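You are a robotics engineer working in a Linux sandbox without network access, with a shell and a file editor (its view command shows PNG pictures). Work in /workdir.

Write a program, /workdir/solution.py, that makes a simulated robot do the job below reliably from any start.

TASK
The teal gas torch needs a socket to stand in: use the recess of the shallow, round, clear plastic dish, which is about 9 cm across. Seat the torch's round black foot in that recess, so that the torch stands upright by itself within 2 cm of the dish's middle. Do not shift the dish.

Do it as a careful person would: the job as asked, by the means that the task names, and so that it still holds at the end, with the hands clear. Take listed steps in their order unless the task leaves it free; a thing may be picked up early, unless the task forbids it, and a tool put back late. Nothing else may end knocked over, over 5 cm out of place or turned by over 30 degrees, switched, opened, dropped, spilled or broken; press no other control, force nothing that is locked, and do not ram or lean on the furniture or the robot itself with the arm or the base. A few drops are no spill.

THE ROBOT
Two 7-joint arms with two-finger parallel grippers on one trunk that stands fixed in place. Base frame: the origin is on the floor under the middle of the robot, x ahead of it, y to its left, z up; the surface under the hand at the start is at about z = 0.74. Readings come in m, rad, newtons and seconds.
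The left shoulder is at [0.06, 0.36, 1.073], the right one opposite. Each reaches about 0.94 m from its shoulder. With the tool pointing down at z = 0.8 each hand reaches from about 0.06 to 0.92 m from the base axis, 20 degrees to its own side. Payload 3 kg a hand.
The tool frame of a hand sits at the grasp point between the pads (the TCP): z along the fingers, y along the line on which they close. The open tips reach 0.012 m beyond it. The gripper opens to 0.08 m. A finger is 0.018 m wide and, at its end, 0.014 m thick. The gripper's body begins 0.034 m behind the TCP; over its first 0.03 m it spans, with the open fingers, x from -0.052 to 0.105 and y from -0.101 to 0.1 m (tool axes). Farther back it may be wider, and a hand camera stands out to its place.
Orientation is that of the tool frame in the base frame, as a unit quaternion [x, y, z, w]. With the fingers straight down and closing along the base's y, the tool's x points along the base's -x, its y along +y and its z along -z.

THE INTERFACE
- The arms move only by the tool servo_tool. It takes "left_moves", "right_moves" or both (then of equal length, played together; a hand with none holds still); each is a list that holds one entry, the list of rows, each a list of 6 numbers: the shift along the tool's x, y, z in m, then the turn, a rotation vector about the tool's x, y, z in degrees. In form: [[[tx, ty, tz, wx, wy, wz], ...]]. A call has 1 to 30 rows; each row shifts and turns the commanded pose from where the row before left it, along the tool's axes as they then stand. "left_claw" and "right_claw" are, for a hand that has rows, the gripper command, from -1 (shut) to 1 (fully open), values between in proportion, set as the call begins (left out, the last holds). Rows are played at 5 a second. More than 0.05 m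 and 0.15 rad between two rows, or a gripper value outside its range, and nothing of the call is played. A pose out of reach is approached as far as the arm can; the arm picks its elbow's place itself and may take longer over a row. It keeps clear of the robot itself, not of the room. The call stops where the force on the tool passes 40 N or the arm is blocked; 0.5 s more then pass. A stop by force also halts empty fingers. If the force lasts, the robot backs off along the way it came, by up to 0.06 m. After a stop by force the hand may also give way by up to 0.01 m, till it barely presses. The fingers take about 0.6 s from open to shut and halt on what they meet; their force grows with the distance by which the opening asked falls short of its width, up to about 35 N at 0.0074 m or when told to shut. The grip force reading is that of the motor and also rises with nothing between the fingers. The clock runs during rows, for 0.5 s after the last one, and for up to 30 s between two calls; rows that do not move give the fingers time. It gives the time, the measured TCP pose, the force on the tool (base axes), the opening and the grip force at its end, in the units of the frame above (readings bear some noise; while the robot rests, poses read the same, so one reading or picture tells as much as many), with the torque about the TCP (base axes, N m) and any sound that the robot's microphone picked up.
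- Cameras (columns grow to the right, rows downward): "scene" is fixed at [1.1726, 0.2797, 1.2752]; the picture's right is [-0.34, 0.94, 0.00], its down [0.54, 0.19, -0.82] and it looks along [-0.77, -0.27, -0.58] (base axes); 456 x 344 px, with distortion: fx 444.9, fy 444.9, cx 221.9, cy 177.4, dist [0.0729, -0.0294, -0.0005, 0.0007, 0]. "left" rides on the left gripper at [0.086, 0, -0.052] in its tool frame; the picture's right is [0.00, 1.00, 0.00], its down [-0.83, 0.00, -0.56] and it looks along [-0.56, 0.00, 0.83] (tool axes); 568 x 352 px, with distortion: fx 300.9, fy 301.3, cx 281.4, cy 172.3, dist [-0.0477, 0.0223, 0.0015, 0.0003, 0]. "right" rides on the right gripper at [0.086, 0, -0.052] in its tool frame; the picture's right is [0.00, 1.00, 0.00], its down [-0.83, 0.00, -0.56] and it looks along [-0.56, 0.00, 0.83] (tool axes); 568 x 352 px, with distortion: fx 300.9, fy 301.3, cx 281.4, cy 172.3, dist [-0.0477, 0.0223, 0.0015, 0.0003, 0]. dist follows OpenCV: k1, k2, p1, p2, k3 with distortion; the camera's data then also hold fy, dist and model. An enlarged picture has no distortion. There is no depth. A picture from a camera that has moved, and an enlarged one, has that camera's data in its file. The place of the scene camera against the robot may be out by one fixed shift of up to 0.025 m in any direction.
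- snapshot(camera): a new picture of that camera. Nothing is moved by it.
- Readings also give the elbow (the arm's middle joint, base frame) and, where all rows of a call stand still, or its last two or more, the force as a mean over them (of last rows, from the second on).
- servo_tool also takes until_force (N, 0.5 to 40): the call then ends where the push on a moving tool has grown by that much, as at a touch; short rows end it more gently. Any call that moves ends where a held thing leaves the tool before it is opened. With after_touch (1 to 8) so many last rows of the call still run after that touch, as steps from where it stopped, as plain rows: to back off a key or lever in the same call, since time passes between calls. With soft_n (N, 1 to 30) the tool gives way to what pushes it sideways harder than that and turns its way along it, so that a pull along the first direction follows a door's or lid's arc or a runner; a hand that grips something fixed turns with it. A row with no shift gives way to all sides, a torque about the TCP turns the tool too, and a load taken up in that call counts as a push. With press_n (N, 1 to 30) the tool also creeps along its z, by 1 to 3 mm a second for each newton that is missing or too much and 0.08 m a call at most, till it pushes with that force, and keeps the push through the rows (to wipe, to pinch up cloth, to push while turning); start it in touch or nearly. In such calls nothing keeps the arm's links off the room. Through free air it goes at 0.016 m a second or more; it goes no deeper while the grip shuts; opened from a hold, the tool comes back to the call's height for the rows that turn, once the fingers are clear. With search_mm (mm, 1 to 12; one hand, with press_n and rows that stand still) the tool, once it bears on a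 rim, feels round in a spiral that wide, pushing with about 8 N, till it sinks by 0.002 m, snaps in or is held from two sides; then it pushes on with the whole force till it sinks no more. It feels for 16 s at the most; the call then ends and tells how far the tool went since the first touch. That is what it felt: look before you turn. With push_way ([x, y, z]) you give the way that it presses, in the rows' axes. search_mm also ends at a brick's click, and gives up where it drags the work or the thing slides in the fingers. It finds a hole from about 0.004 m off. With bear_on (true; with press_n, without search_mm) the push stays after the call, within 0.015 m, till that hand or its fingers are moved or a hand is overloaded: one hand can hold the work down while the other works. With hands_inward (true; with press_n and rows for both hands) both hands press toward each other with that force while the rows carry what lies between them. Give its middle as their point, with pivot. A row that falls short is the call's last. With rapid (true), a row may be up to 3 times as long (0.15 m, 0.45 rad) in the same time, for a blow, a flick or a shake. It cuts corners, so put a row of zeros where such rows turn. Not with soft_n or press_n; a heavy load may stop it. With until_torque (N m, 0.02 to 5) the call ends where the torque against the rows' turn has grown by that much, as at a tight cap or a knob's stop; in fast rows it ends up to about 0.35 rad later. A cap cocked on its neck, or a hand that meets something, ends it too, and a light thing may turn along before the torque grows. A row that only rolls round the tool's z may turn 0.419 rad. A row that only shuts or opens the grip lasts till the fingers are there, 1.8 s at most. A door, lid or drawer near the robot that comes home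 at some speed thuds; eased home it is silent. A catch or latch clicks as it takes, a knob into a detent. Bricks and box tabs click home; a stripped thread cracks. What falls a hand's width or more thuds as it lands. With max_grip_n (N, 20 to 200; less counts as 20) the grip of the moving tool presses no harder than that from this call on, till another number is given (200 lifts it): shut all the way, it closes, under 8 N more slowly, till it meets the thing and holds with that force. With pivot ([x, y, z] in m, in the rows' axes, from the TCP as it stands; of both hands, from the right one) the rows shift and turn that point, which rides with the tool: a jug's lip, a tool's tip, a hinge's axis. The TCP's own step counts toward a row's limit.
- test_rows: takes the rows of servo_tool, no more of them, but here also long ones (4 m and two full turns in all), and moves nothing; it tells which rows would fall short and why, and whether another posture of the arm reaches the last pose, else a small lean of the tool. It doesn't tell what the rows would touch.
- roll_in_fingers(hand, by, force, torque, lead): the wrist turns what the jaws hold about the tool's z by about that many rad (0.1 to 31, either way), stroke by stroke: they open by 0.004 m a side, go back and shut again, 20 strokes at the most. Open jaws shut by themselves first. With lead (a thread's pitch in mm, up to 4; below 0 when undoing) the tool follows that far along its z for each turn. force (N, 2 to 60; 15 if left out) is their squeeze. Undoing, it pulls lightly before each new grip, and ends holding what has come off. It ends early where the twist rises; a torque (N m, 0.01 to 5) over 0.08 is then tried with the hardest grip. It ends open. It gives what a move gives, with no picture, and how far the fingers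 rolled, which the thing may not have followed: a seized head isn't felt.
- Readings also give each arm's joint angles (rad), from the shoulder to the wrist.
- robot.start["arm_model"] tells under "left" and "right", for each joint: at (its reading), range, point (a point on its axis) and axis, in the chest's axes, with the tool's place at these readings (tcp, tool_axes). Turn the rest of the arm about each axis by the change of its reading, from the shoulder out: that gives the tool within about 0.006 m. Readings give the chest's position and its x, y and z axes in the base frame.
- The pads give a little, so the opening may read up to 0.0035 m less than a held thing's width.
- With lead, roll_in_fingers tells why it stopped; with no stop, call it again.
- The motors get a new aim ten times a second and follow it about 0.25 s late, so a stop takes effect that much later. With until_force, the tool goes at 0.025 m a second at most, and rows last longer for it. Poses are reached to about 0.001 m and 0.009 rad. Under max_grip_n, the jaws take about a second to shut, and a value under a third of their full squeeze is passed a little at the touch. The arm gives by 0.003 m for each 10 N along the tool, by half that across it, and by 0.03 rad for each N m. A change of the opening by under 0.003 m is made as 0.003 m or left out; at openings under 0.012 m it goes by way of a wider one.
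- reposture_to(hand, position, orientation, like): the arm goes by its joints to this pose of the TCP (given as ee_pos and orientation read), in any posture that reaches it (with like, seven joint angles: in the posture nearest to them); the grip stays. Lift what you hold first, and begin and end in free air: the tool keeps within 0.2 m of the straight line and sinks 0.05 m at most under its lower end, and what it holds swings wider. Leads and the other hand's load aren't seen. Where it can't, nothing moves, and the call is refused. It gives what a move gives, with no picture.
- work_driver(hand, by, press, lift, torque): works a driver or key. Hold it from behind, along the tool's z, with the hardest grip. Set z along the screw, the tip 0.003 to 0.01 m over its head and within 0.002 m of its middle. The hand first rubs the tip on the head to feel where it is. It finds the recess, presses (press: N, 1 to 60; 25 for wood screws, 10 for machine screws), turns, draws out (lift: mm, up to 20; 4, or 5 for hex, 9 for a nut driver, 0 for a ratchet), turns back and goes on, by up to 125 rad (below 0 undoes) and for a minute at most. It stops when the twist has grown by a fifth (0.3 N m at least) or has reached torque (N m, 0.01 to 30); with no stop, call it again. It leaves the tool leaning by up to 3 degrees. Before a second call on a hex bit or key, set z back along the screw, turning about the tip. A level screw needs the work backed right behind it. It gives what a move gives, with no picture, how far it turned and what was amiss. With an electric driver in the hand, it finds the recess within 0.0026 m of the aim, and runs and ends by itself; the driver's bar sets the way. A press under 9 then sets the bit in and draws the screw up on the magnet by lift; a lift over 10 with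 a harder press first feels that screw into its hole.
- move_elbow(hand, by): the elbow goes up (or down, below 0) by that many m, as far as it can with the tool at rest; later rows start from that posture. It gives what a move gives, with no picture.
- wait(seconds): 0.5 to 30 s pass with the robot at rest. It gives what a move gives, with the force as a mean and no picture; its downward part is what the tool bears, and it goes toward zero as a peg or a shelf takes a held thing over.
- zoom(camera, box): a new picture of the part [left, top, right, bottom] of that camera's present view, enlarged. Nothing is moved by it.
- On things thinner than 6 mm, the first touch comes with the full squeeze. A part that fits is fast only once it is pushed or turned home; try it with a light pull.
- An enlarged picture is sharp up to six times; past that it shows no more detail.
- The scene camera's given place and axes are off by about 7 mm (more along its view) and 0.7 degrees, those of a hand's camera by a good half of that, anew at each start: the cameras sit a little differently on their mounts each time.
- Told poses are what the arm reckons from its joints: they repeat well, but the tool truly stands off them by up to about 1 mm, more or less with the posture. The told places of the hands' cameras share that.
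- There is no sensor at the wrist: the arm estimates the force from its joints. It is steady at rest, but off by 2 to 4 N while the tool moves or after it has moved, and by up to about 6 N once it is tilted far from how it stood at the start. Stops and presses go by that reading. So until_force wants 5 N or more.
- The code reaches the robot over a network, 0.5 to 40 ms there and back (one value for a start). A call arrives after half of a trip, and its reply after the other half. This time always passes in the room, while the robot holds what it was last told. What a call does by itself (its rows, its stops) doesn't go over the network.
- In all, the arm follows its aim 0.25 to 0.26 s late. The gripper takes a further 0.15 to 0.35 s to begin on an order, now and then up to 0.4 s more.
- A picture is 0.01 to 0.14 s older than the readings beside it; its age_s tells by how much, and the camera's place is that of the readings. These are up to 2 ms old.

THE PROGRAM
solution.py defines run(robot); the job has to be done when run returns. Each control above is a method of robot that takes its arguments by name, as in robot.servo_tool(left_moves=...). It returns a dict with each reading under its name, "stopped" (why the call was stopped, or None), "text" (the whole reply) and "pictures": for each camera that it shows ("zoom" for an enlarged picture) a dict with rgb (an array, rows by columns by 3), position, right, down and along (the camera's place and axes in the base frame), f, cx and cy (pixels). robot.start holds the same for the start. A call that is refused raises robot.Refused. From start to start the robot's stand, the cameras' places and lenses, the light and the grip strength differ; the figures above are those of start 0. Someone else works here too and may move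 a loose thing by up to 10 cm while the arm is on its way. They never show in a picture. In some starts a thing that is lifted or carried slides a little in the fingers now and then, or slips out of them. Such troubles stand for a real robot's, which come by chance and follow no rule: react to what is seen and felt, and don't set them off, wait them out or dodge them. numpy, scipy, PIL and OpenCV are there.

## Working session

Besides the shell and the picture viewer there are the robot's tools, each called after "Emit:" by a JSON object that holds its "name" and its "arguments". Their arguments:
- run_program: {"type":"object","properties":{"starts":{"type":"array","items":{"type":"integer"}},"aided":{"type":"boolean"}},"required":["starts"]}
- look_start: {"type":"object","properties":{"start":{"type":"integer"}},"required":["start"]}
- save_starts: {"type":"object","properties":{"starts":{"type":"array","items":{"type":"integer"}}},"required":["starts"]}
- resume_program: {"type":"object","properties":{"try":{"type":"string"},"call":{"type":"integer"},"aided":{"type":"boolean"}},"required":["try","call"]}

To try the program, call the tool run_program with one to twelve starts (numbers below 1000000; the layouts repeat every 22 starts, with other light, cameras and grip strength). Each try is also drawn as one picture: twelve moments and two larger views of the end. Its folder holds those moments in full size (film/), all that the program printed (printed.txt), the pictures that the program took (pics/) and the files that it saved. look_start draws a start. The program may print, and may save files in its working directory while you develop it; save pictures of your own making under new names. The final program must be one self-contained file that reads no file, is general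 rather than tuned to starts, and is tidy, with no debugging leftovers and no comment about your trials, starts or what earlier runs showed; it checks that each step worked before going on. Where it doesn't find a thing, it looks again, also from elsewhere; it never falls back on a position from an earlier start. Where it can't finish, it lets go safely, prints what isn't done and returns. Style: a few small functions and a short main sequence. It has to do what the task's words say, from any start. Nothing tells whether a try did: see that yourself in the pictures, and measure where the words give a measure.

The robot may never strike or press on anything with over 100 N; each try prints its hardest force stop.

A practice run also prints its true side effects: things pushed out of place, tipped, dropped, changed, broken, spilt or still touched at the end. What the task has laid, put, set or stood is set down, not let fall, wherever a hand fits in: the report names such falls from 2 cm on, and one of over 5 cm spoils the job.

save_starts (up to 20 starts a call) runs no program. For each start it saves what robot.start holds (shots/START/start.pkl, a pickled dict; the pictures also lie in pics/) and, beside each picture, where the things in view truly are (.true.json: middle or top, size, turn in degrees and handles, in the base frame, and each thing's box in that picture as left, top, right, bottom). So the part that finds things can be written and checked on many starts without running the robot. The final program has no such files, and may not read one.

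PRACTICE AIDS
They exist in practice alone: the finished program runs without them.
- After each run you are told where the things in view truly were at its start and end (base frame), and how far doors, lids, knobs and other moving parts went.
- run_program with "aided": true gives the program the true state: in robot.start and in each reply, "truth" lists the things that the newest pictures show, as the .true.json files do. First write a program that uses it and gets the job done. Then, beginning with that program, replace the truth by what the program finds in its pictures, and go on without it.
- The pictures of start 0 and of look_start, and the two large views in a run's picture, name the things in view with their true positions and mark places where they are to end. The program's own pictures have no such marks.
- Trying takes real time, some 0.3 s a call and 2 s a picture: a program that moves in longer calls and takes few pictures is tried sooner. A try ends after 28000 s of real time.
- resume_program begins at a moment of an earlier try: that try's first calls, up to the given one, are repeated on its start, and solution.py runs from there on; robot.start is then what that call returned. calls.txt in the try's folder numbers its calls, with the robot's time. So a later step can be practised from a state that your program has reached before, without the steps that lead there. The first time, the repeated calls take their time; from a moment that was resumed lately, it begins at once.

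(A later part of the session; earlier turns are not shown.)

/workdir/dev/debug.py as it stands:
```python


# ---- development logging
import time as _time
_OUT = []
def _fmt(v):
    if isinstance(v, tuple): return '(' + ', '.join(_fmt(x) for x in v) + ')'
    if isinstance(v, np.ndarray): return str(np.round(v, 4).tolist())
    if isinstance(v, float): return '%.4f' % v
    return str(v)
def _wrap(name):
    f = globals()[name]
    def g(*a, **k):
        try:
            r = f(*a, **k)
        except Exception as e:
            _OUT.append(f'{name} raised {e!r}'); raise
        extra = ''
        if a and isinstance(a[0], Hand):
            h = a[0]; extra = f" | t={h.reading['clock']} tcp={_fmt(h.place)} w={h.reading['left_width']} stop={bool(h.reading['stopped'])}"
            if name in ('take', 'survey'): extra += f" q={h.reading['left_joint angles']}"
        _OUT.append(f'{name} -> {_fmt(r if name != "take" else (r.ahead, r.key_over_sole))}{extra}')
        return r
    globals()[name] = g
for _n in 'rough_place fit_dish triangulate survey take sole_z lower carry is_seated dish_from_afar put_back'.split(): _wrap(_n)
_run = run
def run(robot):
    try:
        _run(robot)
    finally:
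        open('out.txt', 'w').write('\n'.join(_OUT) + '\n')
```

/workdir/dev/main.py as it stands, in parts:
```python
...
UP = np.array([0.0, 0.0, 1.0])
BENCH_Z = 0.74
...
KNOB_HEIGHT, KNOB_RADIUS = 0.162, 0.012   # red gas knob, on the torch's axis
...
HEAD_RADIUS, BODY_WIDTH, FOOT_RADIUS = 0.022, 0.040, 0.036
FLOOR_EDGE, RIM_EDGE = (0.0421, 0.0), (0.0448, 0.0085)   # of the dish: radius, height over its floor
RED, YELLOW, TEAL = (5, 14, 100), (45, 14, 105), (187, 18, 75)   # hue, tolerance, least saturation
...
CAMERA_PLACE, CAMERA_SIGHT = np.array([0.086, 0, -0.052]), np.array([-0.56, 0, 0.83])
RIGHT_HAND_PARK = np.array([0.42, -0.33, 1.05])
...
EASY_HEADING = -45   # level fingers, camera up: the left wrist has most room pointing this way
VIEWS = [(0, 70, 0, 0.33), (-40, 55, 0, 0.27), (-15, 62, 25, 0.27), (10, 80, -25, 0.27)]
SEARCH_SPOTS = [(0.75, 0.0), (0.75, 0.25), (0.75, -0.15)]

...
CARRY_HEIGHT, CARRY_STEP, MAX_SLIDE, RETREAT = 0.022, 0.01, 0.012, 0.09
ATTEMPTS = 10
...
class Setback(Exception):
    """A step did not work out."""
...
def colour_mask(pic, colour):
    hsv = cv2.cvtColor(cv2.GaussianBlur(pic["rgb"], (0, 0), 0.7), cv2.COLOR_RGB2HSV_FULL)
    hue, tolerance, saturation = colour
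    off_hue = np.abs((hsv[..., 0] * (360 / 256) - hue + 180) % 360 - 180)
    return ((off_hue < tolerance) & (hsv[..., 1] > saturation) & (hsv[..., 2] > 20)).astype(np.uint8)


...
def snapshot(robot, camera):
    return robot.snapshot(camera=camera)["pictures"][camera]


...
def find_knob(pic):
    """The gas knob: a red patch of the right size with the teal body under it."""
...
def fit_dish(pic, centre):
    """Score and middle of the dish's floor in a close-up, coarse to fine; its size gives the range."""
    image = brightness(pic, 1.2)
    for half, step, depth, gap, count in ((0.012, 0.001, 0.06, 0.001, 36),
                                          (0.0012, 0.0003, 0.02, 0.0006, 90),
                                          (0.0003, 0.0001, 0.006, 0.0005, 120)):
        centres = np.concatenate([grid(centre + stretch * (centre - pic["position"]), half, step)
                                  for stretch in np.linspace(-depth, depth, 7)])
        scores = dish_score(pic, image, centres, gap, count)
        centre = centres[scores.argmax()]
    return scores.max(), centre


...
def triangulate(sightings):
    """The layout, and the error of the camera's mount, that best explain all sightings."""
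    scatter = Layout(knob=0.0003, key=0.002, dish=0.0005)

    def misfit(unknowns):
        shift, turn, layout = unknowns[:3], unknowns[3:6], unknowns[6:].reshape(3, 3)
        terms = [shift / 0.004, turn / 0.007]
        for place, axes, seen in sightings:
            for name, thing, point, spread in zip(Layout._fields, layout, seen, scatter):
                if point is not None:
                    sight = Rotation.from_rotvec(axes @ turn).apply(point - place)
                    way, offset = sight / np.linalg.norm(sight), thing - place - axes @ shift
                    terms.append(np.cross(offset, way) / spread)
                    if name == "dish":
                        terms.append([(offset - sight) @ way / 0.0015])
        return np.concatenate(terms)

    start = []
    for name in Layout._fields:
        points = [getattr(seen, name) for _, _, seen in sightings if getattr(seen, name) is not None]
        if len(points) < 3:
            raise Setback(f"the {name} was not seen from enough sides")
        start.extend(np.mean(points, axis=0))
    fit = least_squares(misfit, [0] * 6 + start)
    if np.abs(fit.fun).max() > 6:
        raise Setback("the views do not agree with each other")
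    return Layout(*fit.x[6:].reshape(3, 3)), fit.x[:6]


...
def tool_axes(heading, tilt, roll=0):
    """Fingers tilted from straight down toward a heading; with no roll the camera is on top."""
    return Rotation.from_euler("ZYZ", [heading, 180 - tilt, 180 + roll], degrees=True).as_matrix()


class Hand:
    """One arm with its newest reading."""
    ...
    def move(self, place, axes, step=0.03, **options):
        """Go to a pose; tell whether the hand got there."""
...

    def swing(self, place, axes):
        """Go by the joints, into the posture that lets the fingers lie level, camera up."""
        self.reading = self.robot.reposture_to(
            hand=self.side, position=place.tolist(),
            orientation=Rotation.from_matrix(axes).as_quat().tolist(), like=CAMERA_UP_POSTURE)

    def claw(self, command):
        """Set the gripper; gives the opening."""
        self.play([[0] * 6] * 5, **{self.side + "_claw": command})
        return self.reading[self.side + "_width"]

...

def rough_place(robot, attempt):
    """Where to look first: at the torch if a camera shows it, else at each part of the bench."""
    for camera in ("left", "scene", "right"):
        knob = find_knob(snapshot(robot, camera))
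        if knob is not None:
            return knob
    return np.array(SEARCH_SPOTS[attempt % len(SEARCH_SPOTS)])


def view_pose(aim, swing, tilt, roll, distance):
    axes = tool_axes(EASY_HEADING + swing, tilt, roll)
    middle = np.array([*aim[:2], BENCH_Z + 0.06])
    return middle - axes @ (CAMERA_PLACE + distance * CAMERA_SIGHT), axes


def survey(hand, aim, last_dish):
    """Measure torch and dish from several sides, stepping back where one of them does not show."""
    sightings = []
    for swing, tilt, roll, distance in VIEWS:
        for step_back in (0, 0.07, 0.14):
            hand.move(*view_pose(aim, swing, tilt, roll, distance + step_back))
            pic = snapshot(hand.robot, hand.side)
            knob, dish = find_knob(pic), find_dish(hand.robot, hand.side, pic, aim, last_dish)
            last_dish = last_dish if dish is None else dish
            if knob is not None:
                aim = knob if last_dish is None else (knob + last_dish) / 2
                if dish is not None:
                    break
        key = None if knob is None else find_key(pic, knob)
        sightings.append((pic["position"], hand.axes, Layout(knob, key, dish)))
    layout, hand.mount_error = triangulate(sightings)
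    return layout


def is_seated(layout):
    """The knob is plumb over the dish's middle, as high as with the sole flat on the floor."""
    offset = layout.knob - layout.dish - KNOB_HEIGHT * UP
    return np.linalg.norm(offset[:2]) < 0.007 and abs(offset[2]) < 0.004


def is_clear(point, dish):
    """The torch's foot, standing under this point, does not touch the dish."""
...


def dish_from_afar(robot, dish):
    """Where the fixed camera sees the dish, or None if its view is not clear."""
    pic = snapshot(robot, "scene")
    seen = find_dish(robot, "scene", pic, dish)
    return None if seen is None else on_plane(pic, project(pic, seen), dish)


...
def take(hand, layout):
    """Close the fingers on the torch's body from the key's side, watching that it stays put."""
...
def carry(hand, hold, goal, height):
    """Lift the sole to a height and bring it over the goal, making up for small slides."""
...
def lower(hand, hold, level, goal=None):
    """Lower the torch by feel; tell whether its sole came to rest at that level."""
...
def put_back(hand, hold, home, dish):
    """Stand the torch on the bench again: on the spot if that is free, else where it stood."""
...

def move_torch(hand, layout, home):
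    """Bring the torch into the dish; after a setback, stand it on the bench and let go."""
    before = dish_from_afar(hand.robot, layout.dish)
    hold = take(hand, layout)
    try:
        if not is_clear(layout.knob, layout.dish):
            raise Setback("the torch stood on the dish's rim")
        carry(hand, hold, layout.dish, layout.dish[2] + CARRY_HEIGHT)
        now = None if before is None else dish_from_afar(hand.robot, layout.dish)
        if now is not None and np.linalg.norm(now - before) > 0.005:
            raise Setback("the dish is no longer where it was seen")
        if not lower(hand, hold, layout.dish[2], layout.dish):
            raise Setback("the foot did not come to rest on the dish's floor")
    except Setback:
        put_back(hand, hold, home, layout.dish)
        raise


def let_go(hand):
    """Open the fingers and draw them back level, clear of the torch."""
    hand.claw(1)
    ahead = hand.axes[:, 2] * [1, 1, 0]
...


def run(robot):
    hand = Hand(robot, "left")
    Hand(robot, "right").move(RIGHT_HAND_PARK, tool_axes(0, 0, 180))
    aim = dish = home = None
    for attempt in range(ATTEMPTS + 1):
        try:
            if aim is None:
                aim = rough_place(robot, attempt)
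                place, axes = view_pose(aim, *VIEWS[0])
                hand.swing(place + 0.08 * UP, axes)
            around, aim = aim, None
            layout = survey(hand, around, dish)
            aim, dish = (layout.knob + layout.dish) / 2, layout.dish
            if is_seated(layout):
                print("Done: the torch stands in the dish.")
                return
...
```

```bash
cd /workdir/dev; cp main.py main_v4.py; python - <<'E'
s=open('main.py').read()
def rep(a,b):
    global s
    assert s.count(a)==1,a
    s=s.replace(a,b)
rep('FLOOR_EDGE, RIM_EDGE = (0.0421, 0.0), (0.0448, 0.0085)   # of the dish: radius, height over its floor',
    'FLOOR_EDGE, RIM_EDGE = (0.0421, 0.0), (0.0448, 0.0085)   # the dish: radius, height over floor')
rep('''    return ((off_hue < tolerance) & (hsv[..., 1] > saturation) & (hsv[..., 2] > 20)).astype(np.uint8)''',
    '''    return np.uint8((off_hue < tolerance) & (hsv[..., 1] > saturation) & (hsv[..., 2] > 20))''')
rep('''"""Score and middle of the dish's floor in a close-up, coarse to fine; its size gives the range."""''',
    '''"""Score and middle of the dish in a close-up, coarse to fine; its size gives the range."""''')
rep('''        points = [getattr(seen, name) for _, _, seen in sightings if getattr(seen, name) is not None]
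''','''        points = [getattr(seen, name) for _, _, seen in sightings]
        points = [point for point in points if point is not None]
''')
rep('''VIEWS = [(0, 70, 0, 0.33), (-40, 55, 0, 0.27), (-15, 62, 25, 0.27), (10, 80, -25, 0.27)]
''','''VIEWS = [(0, 70, 0, 0.33), (-40, 55, 0, 0.27),   # swing, tilt, roll, distance
         (-15, 62, 25, 0.27), (10, 80, -25, 0.27)]
''')
rep('''    def swing(self, place, axes):''','''    def swing(self, place, axes):''')
a=s.index('def rough_place'); b=s.index('def survey')
s=s[:a]+'''def view_pose(aim, swing, tilt, roll, distance):
    """The pose from which the hand's camera looks at a spot just over the bench."""
    axes = tool_axes(EASY_HEADING + swing, tilt, roll)
    middle = np.array([*aim[:2], BENCH_Z + 0.06])
    return middle - axes @ (CAMERA_PLACE + distance * CAMERA_SIGHT), axes


def swing_over_torch(hand, attempt):
    """Bring the hand over the torch if a camera shows it, else over each part of the bench."""
    turn = attempt % len(SEARCH_SPOTS)
    knobs = (find_knob(snapshot(hand.robot, camera)) for camera in ("left", "scene", "right"))
    aim = next((knob for knob in knobs if knob is not None), SEARCH_SPOTS[turn])
    place, axes = view_pose(aim, *VIEWS[0])
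    hand.swing(place + (0.08 + 0.03 * turn) * UP, axes)
    return aim


'''+s[b:]
rep('''            hand.move(*view_pose(aim, swing, tilt, roll, distance + step_back))
''','''            hand.move(*view_pose(aim, swing, tilt, roll, distance + step_back))
            if hand.reading["stopped"]:
                raise Setback("the hand was stopped on its way to a view")
''')
a=s.index('def move_torch')
s=s[:a]+'''def move_torch(hand, layout, home):
    """Bring the torch into the dish; after a setback, stand it on the bench again."""
    before = dish_from_afar(hand.robot, layout.dish)
    hold = take(hand, layout)
    try:
        if not is_clear(layout.knob, layout.dish):
            raise Setback("the torch stood on the dish's rim")
        carry(hand, hold, layout.dish, layout.dish[2] + CARRY_HEIGHT)
        now = None if before is None else dish_from_afar(hand.robot, layout.dish)
        if now is not None and np.linalg.norm(now - before) > 0.005:
            raise Setback("the dish is no longer where it was seen")
        if not lower(hand, hold, layout.dish[2], layout.dish):
            raise Setback("the foot did not come to rest on the dish's floor")
    except Setback:
        put_back(hand, hold, home, layout.dish)
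        raise


def let_go(hand):
    """Open the fingers and draw them back level, clear of the torch."""
    for _ in range(3):
        if hand.claw(1) > BODY_WIDTH + 0.03:
            break
    ahead = hand.axes[:, 2] * [1, 1, 0]
    hand.move(hand.place - RETREAT * ahead, hand.axes, step=0.015)


def run(robot):
    Hand(robot, "right").move(RIGHT_HAND_PARK, tool_axes(0, 0, 180))
    hand = Hand(robot, "left")
    aim = dish = home = None
    for attempt in range(ATTEMPTS + 1):   # the last round only looks
        try:
            around, aim = swing_over_torch(hand, attempt) if aim is None else aim, None
            layout = survey(hand, around, dish)
            aim, dish = (layout.knob + layout.dish) / 2, layout.dish
            if is_seated(layout):
                print("Done: the torch stands in the dish.")
                return
            if home is None or is_clear(layout.knob, dish):
                home = layout.knob - KNOB_HEIGHT * UP
            if attempt < ATTEMPTS:
                try:
                    move_torch(hand, layout, home)
                finally:
                    let_go(hand)
        except (Setback, robot.Refused) as trouble:
            print(f"Attempt {attempt + 1}: {trouble}.")
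    print("Not done: the torch was not seen to stand in the dish.")
'''
rep('''            around, aim = swing_over_torch(hand, attempt) if aim is None else aim, None
''','''            around = swing_over_torch(hand, attempt) if aim is None else aim
            aim = None   # if the survey fails, the next round searches afresh
''')
open('main.py','w').write(s)
E
sed -i 's/rough_place/swing_over_torch/' debug.py; awk 'length>100{print FILENAME": "FNR": "length}' main.py; python -c "import main"; cp main.py ../solution.py; cat ../solution.py
```

```text
"""Stand the teal gas torch in the recess of the clear dish.

The left hand measures torch and dish with its camera, takes the torch by its body with level
fingers, carries it low over the rim and sets it down by feel. It then measures both again, and
repeats the move until the torch is seen to be seated.
"""
from collections import namedtuple
from contextlib import suppress

import cv2
import numpy as np
from scipy.optimize import least_squares
from scipy.spatial.transform import Rotation

UP = np.array([0.0, 0.0, 1.0])
BENCH_Z = 0.74

# The things (m). Heights on the torch count from its sole.
KNOB_HEIGHT, KNOB_RADIUS = 0.162, 0.012   # red gas knob, on the torch's axis
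KEY_HEIGHT, KEY_REACH = 0.133, 0.035      # yellow igniter key, on the side of the head
HEAD_RADIUS, BODY_WIDTH, FOOT_RADIUS = 0.022, 0.040, 0.036
FLOOR_EDGE, RIM_EDGE = (0.0421, 0.0), (0.0448, 0.0085)   # the dish: radius, height over floor
RED, YELLOW, TEAL = (5, 14, 100), (45, 14, 105), (187, 18, 75)   # hue, tolerance, least saturation

# The robot (m, degrees).
CAMERA_PLACE, CAMERA_SIGHT = np.array([0.086, 0, -0.052]), np.array([-0.56, 0, 0.83])
RIGHT_HAND_PARK = np.array([0.42, -0.33, 1.05])
CAMERA_UP_POSTURE = [-0.3, 0.9, 0.7, 1.8, 2.2, 0.6, -0.2]
EASY_HEADING = -45   # level fingers, camera up: the left wrist has most room pointing this way
VIEWS = [(0, 70, 0, 0.33), (-40, 55, 0, 0.27),   # swing, tilt, roll, distance
         (-15, 62, 25, 0.27), (10, 80, -25, 0.27)]
SEARCH_SPOTS = [(0.75, 0.0), (0.75, 0.25), (0.75, -0.15)]

# The move (m, degrees).
GRIP_HEIGHT, GRIP_TILT, GRIP_DEPTH = 0.074, 85, 0.003
APPROACH = [(0.14, 0.05), (0.09, 0.01), (0.045, 0), (0.018, 0)]   # behind and above the grip
CARRY_HEIGHT, CARRY_STEP, MAX_SLIDE, RETREAT = 0.022, 0.01, 0.012, 0.09
ATTEMPTS = 10

Layout = namedtuple("Layout", "knob key dish")
Hold = namedtuple("Hold", "axes ahead key_over_sole")


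class Setback(Exception):
    """A step did not work out."""


# ---------------------------------------------------------------- pictures

def camera_axes(pic):
    return np.column_stack([pic["right"], pic["down"], pic["along"]])


def lens(pic):
    matrix = [[pic["f"], 0, pic["cx"]], [0, pic.get("fy", pic["f"]), pic["cy"]], [0, 0, 1]]
    return np.array(matrix, float), np.array(pic.get("dist", np.zeros(5)), float)


def project(pic, points):
    """The pixels at which points of the base frame show."""
    local = (points - pic["position"]) @ camera_axes(pic)
    x, y = (np.clip(local[..., i] / np.maximum(local[..., 2], 1e-3), -1.5, 1.5) for i in (0, 1))
    matrix, (k1, k2, p1, p2, k3) = lens(pic)
    r2 = x * x + y * y
    gain = 1 + r2 * (k1 + r2 * (k2 + r2 * k3))
    bent = [x * gain + 2 * p1 * x * y + p2 * (r2 + 2 * x * x),
            y * gain + 2 * p2 * x * y + p1 * (r2 + 2 * y * y)]
    return np.stack(bent, -1) * np.diag(matrix)[:2] + matrix[:2, 2]


def on_plane(pic, pixel, point, normal=UP):
    """Where a pixel's line of sight meets the plane through a point."""
    x, y = cv2.undistortPoints(np.array([[pixel]], float), *lens(pic)).ravel()
    ray = camera_axes(pic) @ [x, y, 1]
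    return pic["position"] + ray * ((point - pic["position"]) @ normal) / (ray @ normal)


def sample(image, pixels, outside):
    rows = pixels.reshape(-1, *pixels.shape[-2:]).astype(np.float32)
    values = cv2.remap(image.astype(np.float32), rows, None, cv2.INTER_LINEAR, borderValue=outside)
    return values.reshape(pixels.shape[:-1])


def colour_mask(pic, colour):
    hsv = cv2.cvtColor(cv2.GaussianBlur(pic["rgb"], (0, 0), 0.7), cv2.COLOR_RGB2HSV_FULL)
    hue, tolerance, saturation = colour
    off_hue = np.abs((hsv[..., 0] * (360 / 256) - hue + 180) % 360 - 180)
    return np.uint8((off_hue < tolerance) & (hsv[..., 1] > saturation) & (hsv[..., 2] > 20))


def patches(pic, colour):
    """The pixels (column, row) of each patch of a colour, the largest first."""
    _, labels, stats, _ = cv2.connectedComponentsWithStats(colour_mask(pic, colour))
    order = 1 + np.argsort(-stats[1:, cv2.CC_STAT_AREA])
    return [np.argwhere(labels == i)[:, ::-1] for i in order if stats[i, cv2.CC_STAT_AREA] >= 25]


def is_cut_off(pic, patch):
    return patch.min() < 1 or (patch.max(0) > np.array(pic["rgb"].shape[1::-1]) - 2).any()


def snapshot(robot, camera):
    return robot.snapshot(camera=camera)["pictures"][camera]


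def close_up(robot, camera, pic, point, radius=0.06):
    """An enlarged picture round a point, or None if that is out of view."""
    middle, size = project(pic, point), np.array(pic["rgb"].shape[1::-1])
    if (middle < 0).any() or (middle > size).any():
        return None
    half = pic["f"] * radius / np.linalg.norm(point - pic["position"])
    box = [*np.maximum(middle - half, 0), *np.minimum(middle + half, size)]
    return robot.zoom(camera=camera, box=[int(edge) for edge in box])["pictures"]["zoom"]


# ---------------------------------------------------------------- finding the things

def find_knob(pic):
    """The gas knob: a red patch of the right size with the teal body under it."""
    teal = cv2.dilate(colour_mask(pic, TEAL), np.ones((9, 9)))
    best, best_share = None, 0.25
    for patch in patches(pic, RED):
        knob = on_plane(pic, patch.mean(0), (BENCH_Z + KNOB_HEIGHT) * UP)
        size = np.sqrt(len(patch) / np.pi) / pic["f"] * ((knob - pic["position"]) @ pic["along"])
        body = knob - np.linspace(0.055, 0.14, 20)[:, None, None] * UP + BODY_WIDTH / 2 * spokes(12)
        share = sample(teal, project(pic, body), 0).mean()
        if 0.6 < size / KNOB_RADIUS < 1.5 and share > best_share and not is_cut_off(pic, patch):
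            best, best_share = knob, share
    return best


def find_key(pic, knob):
    """The igniter key: a yellow patch just under the knob."""
    for patch in patches(pic, YELLOW):
        key = on_plane(pic, patch.mean(0), knob - (KNOB_HEIGHT - KEY_HEIGHT) * UP)
        if np.linalg.norm((key - knob)[:2]) < 2 * KEY_REACH:
            return key
    return None


def brightness(pic, blur):
    return np.log(cv2.GaussianBlur(pic["rgb"].astype(np.float32).mean(2), (0, 0), blur) + 8)


def spokes(count):
    angles = np.linspace(0, 2 * np.pi, count, endpoint=False)
    return np.column_stack([np.cos(angles), np.sin(angles), np.zeros(count)])


def grid(middle, half, step):
    x, y = np.meshgrid(*[np.arange(-half, half + step / 2, step)] * 2)
    return middle + np.column_stack([x.ravel(), y.ravel(), np.zeros(x.size)])


def dish_score(pic, image, centres, gap, count, edges=(FLOOR_EDGE, RIM_EDGE)):
    """How well the dish's edges, faintly paler on the inside, fit at each centre (1 at best)."""
    steps = []
    for radius, height in edges:
        inside, outside = (
            sample(image, project(pic, centres[:, None] + height * UP + r * spokes(count)), np.nan)
            for r in (radius - gap, radius + gap))
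        steps.append(np.nan_to_num(np.tanh((inside - outside) / 0.05)))
    return np.mean(steps, axis=(0, 2))


def fit_dish(pic, centre):
    """Score and middle of the dish in a close-up, coarse to fine; its size gives the range."""
    image = brightness(pic, 1.2)
    for half, step, depth, gap, count in ((0.012, 0.001, 0.06, 0.001, 36),
                                          (0.0012, 0.0003, 0.02, 0.0006, 90),
                                          (0.0003, 0.0001, 0.006, 0.0005, 120)):
        centres = np.concatenate([grid(centre + stretch * (centre - pic["position"]), half, step)
                                  for stretch in np.linspace(-depth, depth, 7)])
        scores = dish_score(pic, image, centres, gap, count)
        centre = centres[scores.argmax()]
    return scores.max(), centre


def dish_guesses(pic, around):
    """The places on the bench that look most like the dish, the likeliest first."""
    centres = grid(np.array([*around[:2], BENCH_Z + 0.01]), 0.25, 0.0028)
    scores = dish_score(pic, brightness(pic, 0.7), centres, 0.002, 40, [FLOOR_EDGE])
    for _ in range(5):
        best = centres[scores.argmax()]
        yield best
        scores[np.linalg.norm(centres - best, axis=1) < 0.02] = -1


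def find_dish(robot, camera, pic, around, last_seen=None):
    """The middle of the dish's floor, borne out by a close-up."""
    for guesses in ([] if last_seen is None else [last_seen], dish_guesses(pic, around)):
        for guess in guesses:
            zoomed = close_up(robot, camera, pic, guess)
            score, centre = (0, None) if zoomed is None else fit_dish(zoomed, guess)
            if score > (0.5 if guess is last_seen else 0.6):
                return centre
    return None


def triangulate(sightings):
    """The layout, and the error of the camera's mount, that best explain all sightings."""
    scatter = Layout(knob=0.0003, key=0.002, dish=0.0005)

    def misfit(unknowns):
        shift, turn, layout = unknowns[:3], unknowns[3:6], unknowns[6:].reshape(3, 3)
        terms = [shift / 0.004, turn / 0.007]
        for place, axes, seen in sightings:
            for name, thing, point, spread in zip(Layout._fields, layout, seen, scatter):
                if point is not None:
                    sight = Rotation.from_rotvec(axes @ turn).apply(point - place)
                    way, offset = sight / np.linalg.norm(sight), thing - place - axes @ shift
                    terms.append(np.cross(offset, way) / spread)
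                    if name == "dish":
                        terms.append([(offset - sight) @ way / 0.0015])
        return np.concatenate(terms)

    start = []
    for name in Layout._fields:
        points = [getattr(seen, name) for _, _, seen in sightings]
        points = [point for point in points if point is not None]
        if len(points) < 3:
            raise Setback(f"the {name} was not seen from enough sides")
        start.extend(np.mean(points, axis=0))
    fit = least_squares(misfit, [0] * 6 + start)
    if np.abs(fit.fun).max() > 6:
        raise Setback("the views do not agree with each other")
    return Layout(*fit.x[6:].reshape(3, 3)), fit.x[:6]


# ---------------------------------------------------------------- the hands

def level_way(heading):
    return np.array([np.cos(np.radians(heading)), np.sin(np.radians(heading)), 0])


def tool_axes(heading, tilt, roll=0):
    """Fingers tilted from straight down toward a heading; with no roll the camera is on top."""
    return Rotation.from_euler("ZYZ", [heading, 180 - tilt, 180 + roll], degrees=True).as_matrix()


class Hand:
    """One arm with its newest reading."""

    def __init__(self, robot, side):
        self.robot, self.side, self.reading = robot, side, robot.start
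        self.mount_error = np.zeros(6)

    @property
    def place(self):
        return np.array(self.reading[self.side + "_ee_pos"])

    @property
    def axes(self):
        return Rotation.from_quat(self.reading[self.side + "_orientation"]).as_matrix()

    def play(self, rows, **options):
        self.reading = self.robot.servo_tool(**{self.side + "_moves": [rows]}, **options)

    def rows_to(self, place, axes, step=0.03):
        """Rows that lead to a pose in a straight line."""
        way = self.axes.T @ (place - self.place)
        turn = Rotation.from_matrix(self.axes.T @ axes).as_rotvec()
        count = int(max(np.linalg.norm(way) / step, np.linalg.norm(turn) / 0.12)) + 1
        return [[*map(float, Rotation.from_rotvec(-turn * i / count).apply(way) / count),
                 *map(float, np.degrees(turn) / count)] for i in range(count)]

    def is_too_far(self, place, axes):
        reply = self.robot.test_rows(**{self.side + "_moves": [self.rows_to(place, axes)]})
        return "stretched" in reply["text"]

    def move(self, place, axes, step=0.03, **options):
        """Go to a pose; tell whether the hand got there."""
        rows = self.rows_to(place, axes, step)
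        for first in range(0, len(rows), 30):
            self.play(rows[first:first + 30], **options)
            if self.reading["stopped"]:
                return False
        off_angle = Rotation.from_matrix(self.axes.T @ axes).magnitude()
        return np.linalg.norm(self.place - place) < 0.004 and off_angle < 0.04

    def reach(self, place, axes, step=0.03):
        if not self.move(place, axes, step):
            raise Setback(f"the {self.side} hand was stopped or fell short")

    def swing(self, place, axes):
        """Go by the joints, into the posture that lets the fingers lie level, camera up."""
        self.reading = self.robot.reposture_to(
            hand=self.side, position=place.tolist(),
            orientation=Rotation.from_matrix(axes).as_quat().tolist(), like=CAMERA_UP_POSTURE)

    def claw(self, command):
        """Set the gripper; gives the opening."""
        self.play([[0] * 6] * 5, **{self.side + "_claw": command})
        return self.reading[self.side + "_width"]

    def look(self):
        """A picture from the hand's camera, corrected for the error of its mount."""
        pic = dict(snapshot(self.robot, self.side))
        turn = Rotation.from_rotvec(self.axes @ self.mount_error[3:])
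        pic["right"], pic["down"], pic["along"] = turn.apply(camera_axes(pic).T)
        pic["position"] = pic["position"] + self.axes @ self.mount_error[:3]
        return pic


# ---------------------------------------------------------------- the steps

def view_pose(aim, swing, tilt, roll, distance):
    """The pose from which the hand's camera looks at a spot just over the bench."""
    axes = tool_axes(EASY_HEADING + swing, tilt, roll)
    middle = np.array([*aim[:2], BENCH_Z + 0.06])
    return middle - axes @ (CAMERA_PLACE + distance * CAMERA_SIGHT), axes


def swing_over_torch(hand, attempt):
    """Bring the hand over the torch if a camera shows it, else over each part of the bench."""
    turn = attempt % len(SEARCH_SPOTS)
    knobs = (find_knob(snapshot(hand.robot, camera)) for camera in ("left", "scene", "right"))
    aim = next((knob for knob in knobs if knob is not None), SEARCH_SPOTS[turn])
    place, axes = view_pose(aim, *VIEWS[0])
    hand.swing(place + (0.08 + 0.03 * turn) * UP, axes)
    return aim


def survey(hand, aim, last_dish):
    """Measure torch and dish from several sides, stepping back where one of them does not show."""
    sightings = []
    for swing, tilt, roll, distance in VIEWS:
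        for step_back in (0, 0.07, 0.14):
            hand.move(*view_pose(aim, swing, tilt, roll, distance + step_back))
            if hand.reading["stopped"]:
                raise Setback("the hand was stopped on its way to a view")
            pic = snapshot(hand.robot, hand.side)
            knob, dish = find_knob(pic), find_dish(hand.robot, hand.side, pic, aim, last_dish)
            last_dish = last_dish if dish is None else dish
            if knob is not None:
                aim = knob if last_dish is None else (knob + last_dish) / 2
                if dish is not None:
                    break
        key = None if knob is None else find_key(pic, knob)
        sightings.append((pic["position"], hand.axes, Layout(knob, key, dish)))
    layout, hand.mount_error = triangulate(sightings)
    return layout


def is_seated(layout):
    """The knob is plumb over the dish's middle, as high as with the sole flat on the floor."""
    offset = layout.knob - layout.dish - KNOB_HEIGHT * UP
    return np.linalg.norm(offset[:2]) < 0.007 and abs(offset[2]) < 0.004


def is_clear(point, dish):
    """The torch's foot, standing under this point, does not touch the dish."""
    return np.linalg.norm((point - dish)[:2]) > FOOT_RADIUS + RIM_EDGE[0] + 0.005


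def dish_from_afar(robot, dish):
    """Where the fixed camera sees the dish, or None if its view is not clear."""
    pic = snapshot(robot, "scene")
    seen = find_dish(robot, "scene", pic, dish)
    return None if seen is None else on_plane(pic, project(pic, seen), dish)


def key_top(hand, pic, ahead):
    """Height of the key's upper edge on the torch in the hand."""
    key = next(iter(patches(pic, YELLOW)), [])
    if len(key) < 1500:
        raise Setback("the torch is not in the hand")
    level = pic["rgb"][key[:, 1], key[:, 0], 0]
    key = key[level > np.median(level) / 2]   # leaves out the key's dim glow on the head
    column = np.median(key[:, 0])
    row = key[np.abs(key[:, 0] - column) < 5, 1].min()
    return on_plane(pic, (column, row), hand.place + (GRIP_DEPTH - HEAD_RADIUS) * ahead, ahead)[2]


def sole_z(hand, hold):
    """Height of the held torch's sole: by the key, or by the knob once that has sunk into view."""
    pic = hand.look()
    knob = next(iter(patches(pic, RED)), [])
    if len(knob) < 1500 or is_cut_off(pic, knob):
        return key_top(hand, pic, hold.ahead) - hold.key_over_sole
    axis = hand.place + GRIP_DEPTH * hold.ahead
    return on_plane(pic, knob.mean(0), axis, hold.ahead)[2] - KNOB_HEIGHT


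def take(hand, layout):
    """Close the fingers on the torch's body from the key's side, watching that it stays put."""
    facing = np.degrees(np.arctan2(*(layout.knob - layout.key)[1::-1]))
    heading = np.clip(EASY_HEADING, facing - 20, facing + 20)
    axes, ahead = tool_axes(heading, GRIP_TILT), level_way(heading)
    sole = layout.knob - KNOB_HEIGHT * UP
    place = sole + GRIP_HEIGHT * UP - GRIP_DEPTH * ahead
    if hand.is_too_far(place, axes):
        raise Setback("the torch stands out of reach")
    for gap, rise in APPROACH:
        hand.reach(place - gap * ahead + rise * UP, axes, step=0.015)
        pic = hand.look()
        seen = [on_plane(pic, patch.mean(0), layout.key, ahead) for patch in patches(pic, YELLOW)]
        if not any(np.linalg.norm(key - layout.key) < 0.007 for key in seen):
            raise Setback("the torch is no longer where it was seen")
    hand.reach(place, axes, step=0.01)
    if abs(hand.claw(-1) - BODY_WIDTH) > 0.005:
        raise Setback("the fingers did not close on the torch's body")
    return Hold(axes, ahead, key_top(hand, hand.look(), ahead) - sole[2])


def carry(hand, hold, goal, height):
    """Lift the sole to a height and bring it over the goal, making up for small slides."""
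    start, end = hand.place[:2], (goal - GRIP_DEPTH * hold.ahead)[:2]
    first_grip = None
    for x, y in np.linspace(start, end, int(np.linalg.norm(end - start) / CARRY_STEP) + 2):
        grip = hand.place[2] - sole_z(hand, hold)
        first_grip = first_grip or grip
        if grip > first_grip + MAX_SLIDE:
            raise Setback("the torch slipped in the fingers")
        hand.reach(np.array([x, y, height + grip]), hold.axes, step=0.012)


def lower(hand, hold, level, goal=None):
    """Lower the torch by feel; tell whether its sole came to rest at that level."""
    x, y, _ = hand.place if goal is None else goal - GRIP_DEPTH * hold.ahead
    for _ in range(2):
        hand.move(np.array([x, y, level + GRIP_HEIGHT - 0.006]), hold.axes, 0.003, until_force=7)
        if abs(sole_z(hand, hold) - level) < 0.0045:
            return True
    return False


def put_back(hand, hold, home, dish):
    """Stand the torch on the bench again: on the spot if that is free, else where it stood."""
    for _ in range(3):
        with suppress(Setback):
            if is_clear(hand.place, dish) and lower(hand, hold, home[2]):
                return
            sole = sole_z(hand, hold)
            beside_dish = sole < dish[2] - 0.004   # the foot may reach under it: draw it away level
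            carry(hand, hold, home, sole + 0.001 if beside_dish else dish[2] + CARRY_HEIGHT)
    lower(hand, hold, home[2])


def move_torch(hand, layout, home):
    """Bring the torch into the dish; after a setback, stand it on the bench again."""
    before = dish_from_afar(hand.robot, layout.dish)
    hold = take(hand, layout)
    try:
        if not is_clear(layout.knob, layout.dish):
            raise Setback("the torch stood on the dish's rim")
        carry(hand, hold, layout.dish, layout.dish[2] + CARRY_HEIGHT)
        now = None if before is None else dish_from_afar(hand.robot, layout.dish)
        if now is not None and np.linalg.norm(now - before) > 0.005:
            raise Setback("the dish is no longer where it was seen")
        if not lower(hand, hold, layout.dish[2], layout.dish):
            raise Setback("the foot did not come to rest on the dish's floor")
    except Setback:
        put_back(hand, hold, home, layout.dish)
        raise


def let_go(hand):
    """Open the fingers and draw them back level, clear of the torch."""
    for _ in range(3):
        if hand.claw(1) > BODY_WIDTH + 0.03:
            break
    ahead = hand.axes[:, 2] * [1, 1, 0]
    hand.move(hand.place - RETREAT * ahead, hand.axes, step=0.015)


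def run(robot):
    Hand(robot, "right").move(RIGHT_HAND_PARK, tool_axes(0, 0, 180))
    hand = Hand(robot, "left")
    aim = dish = home = None
    for attempt in range(ATTEMPTS + 1):   # the last round only looks
        try:
            around = swing_over_torch(hand, attempt) if aim is None else aim
            aim = None   # if the survey fails, the next round searches afresh
            layout = survey(hand, around, dish)
            aim, dish = (layout.knob + layout.dish) / 2, layout.dish
            if is_seated(layout):
                print("Done: the torch stands in the dish.")
                return
            if home is None or is_clear(layout.knob, dish):
                home = layout.knob - KNOB_HEIGHT * UP
            if attempt < ATTEMPTS:
                try:
                    move_torch(hand, layout, home)
                finally:
                    let_go(hand)
        except (Setback, robot.Refused) as trouble:
            print(f"Attempt {attempt + 1}: {trouble}.")
    print("Not done: the torch was not seen to stand in the dish.")
```

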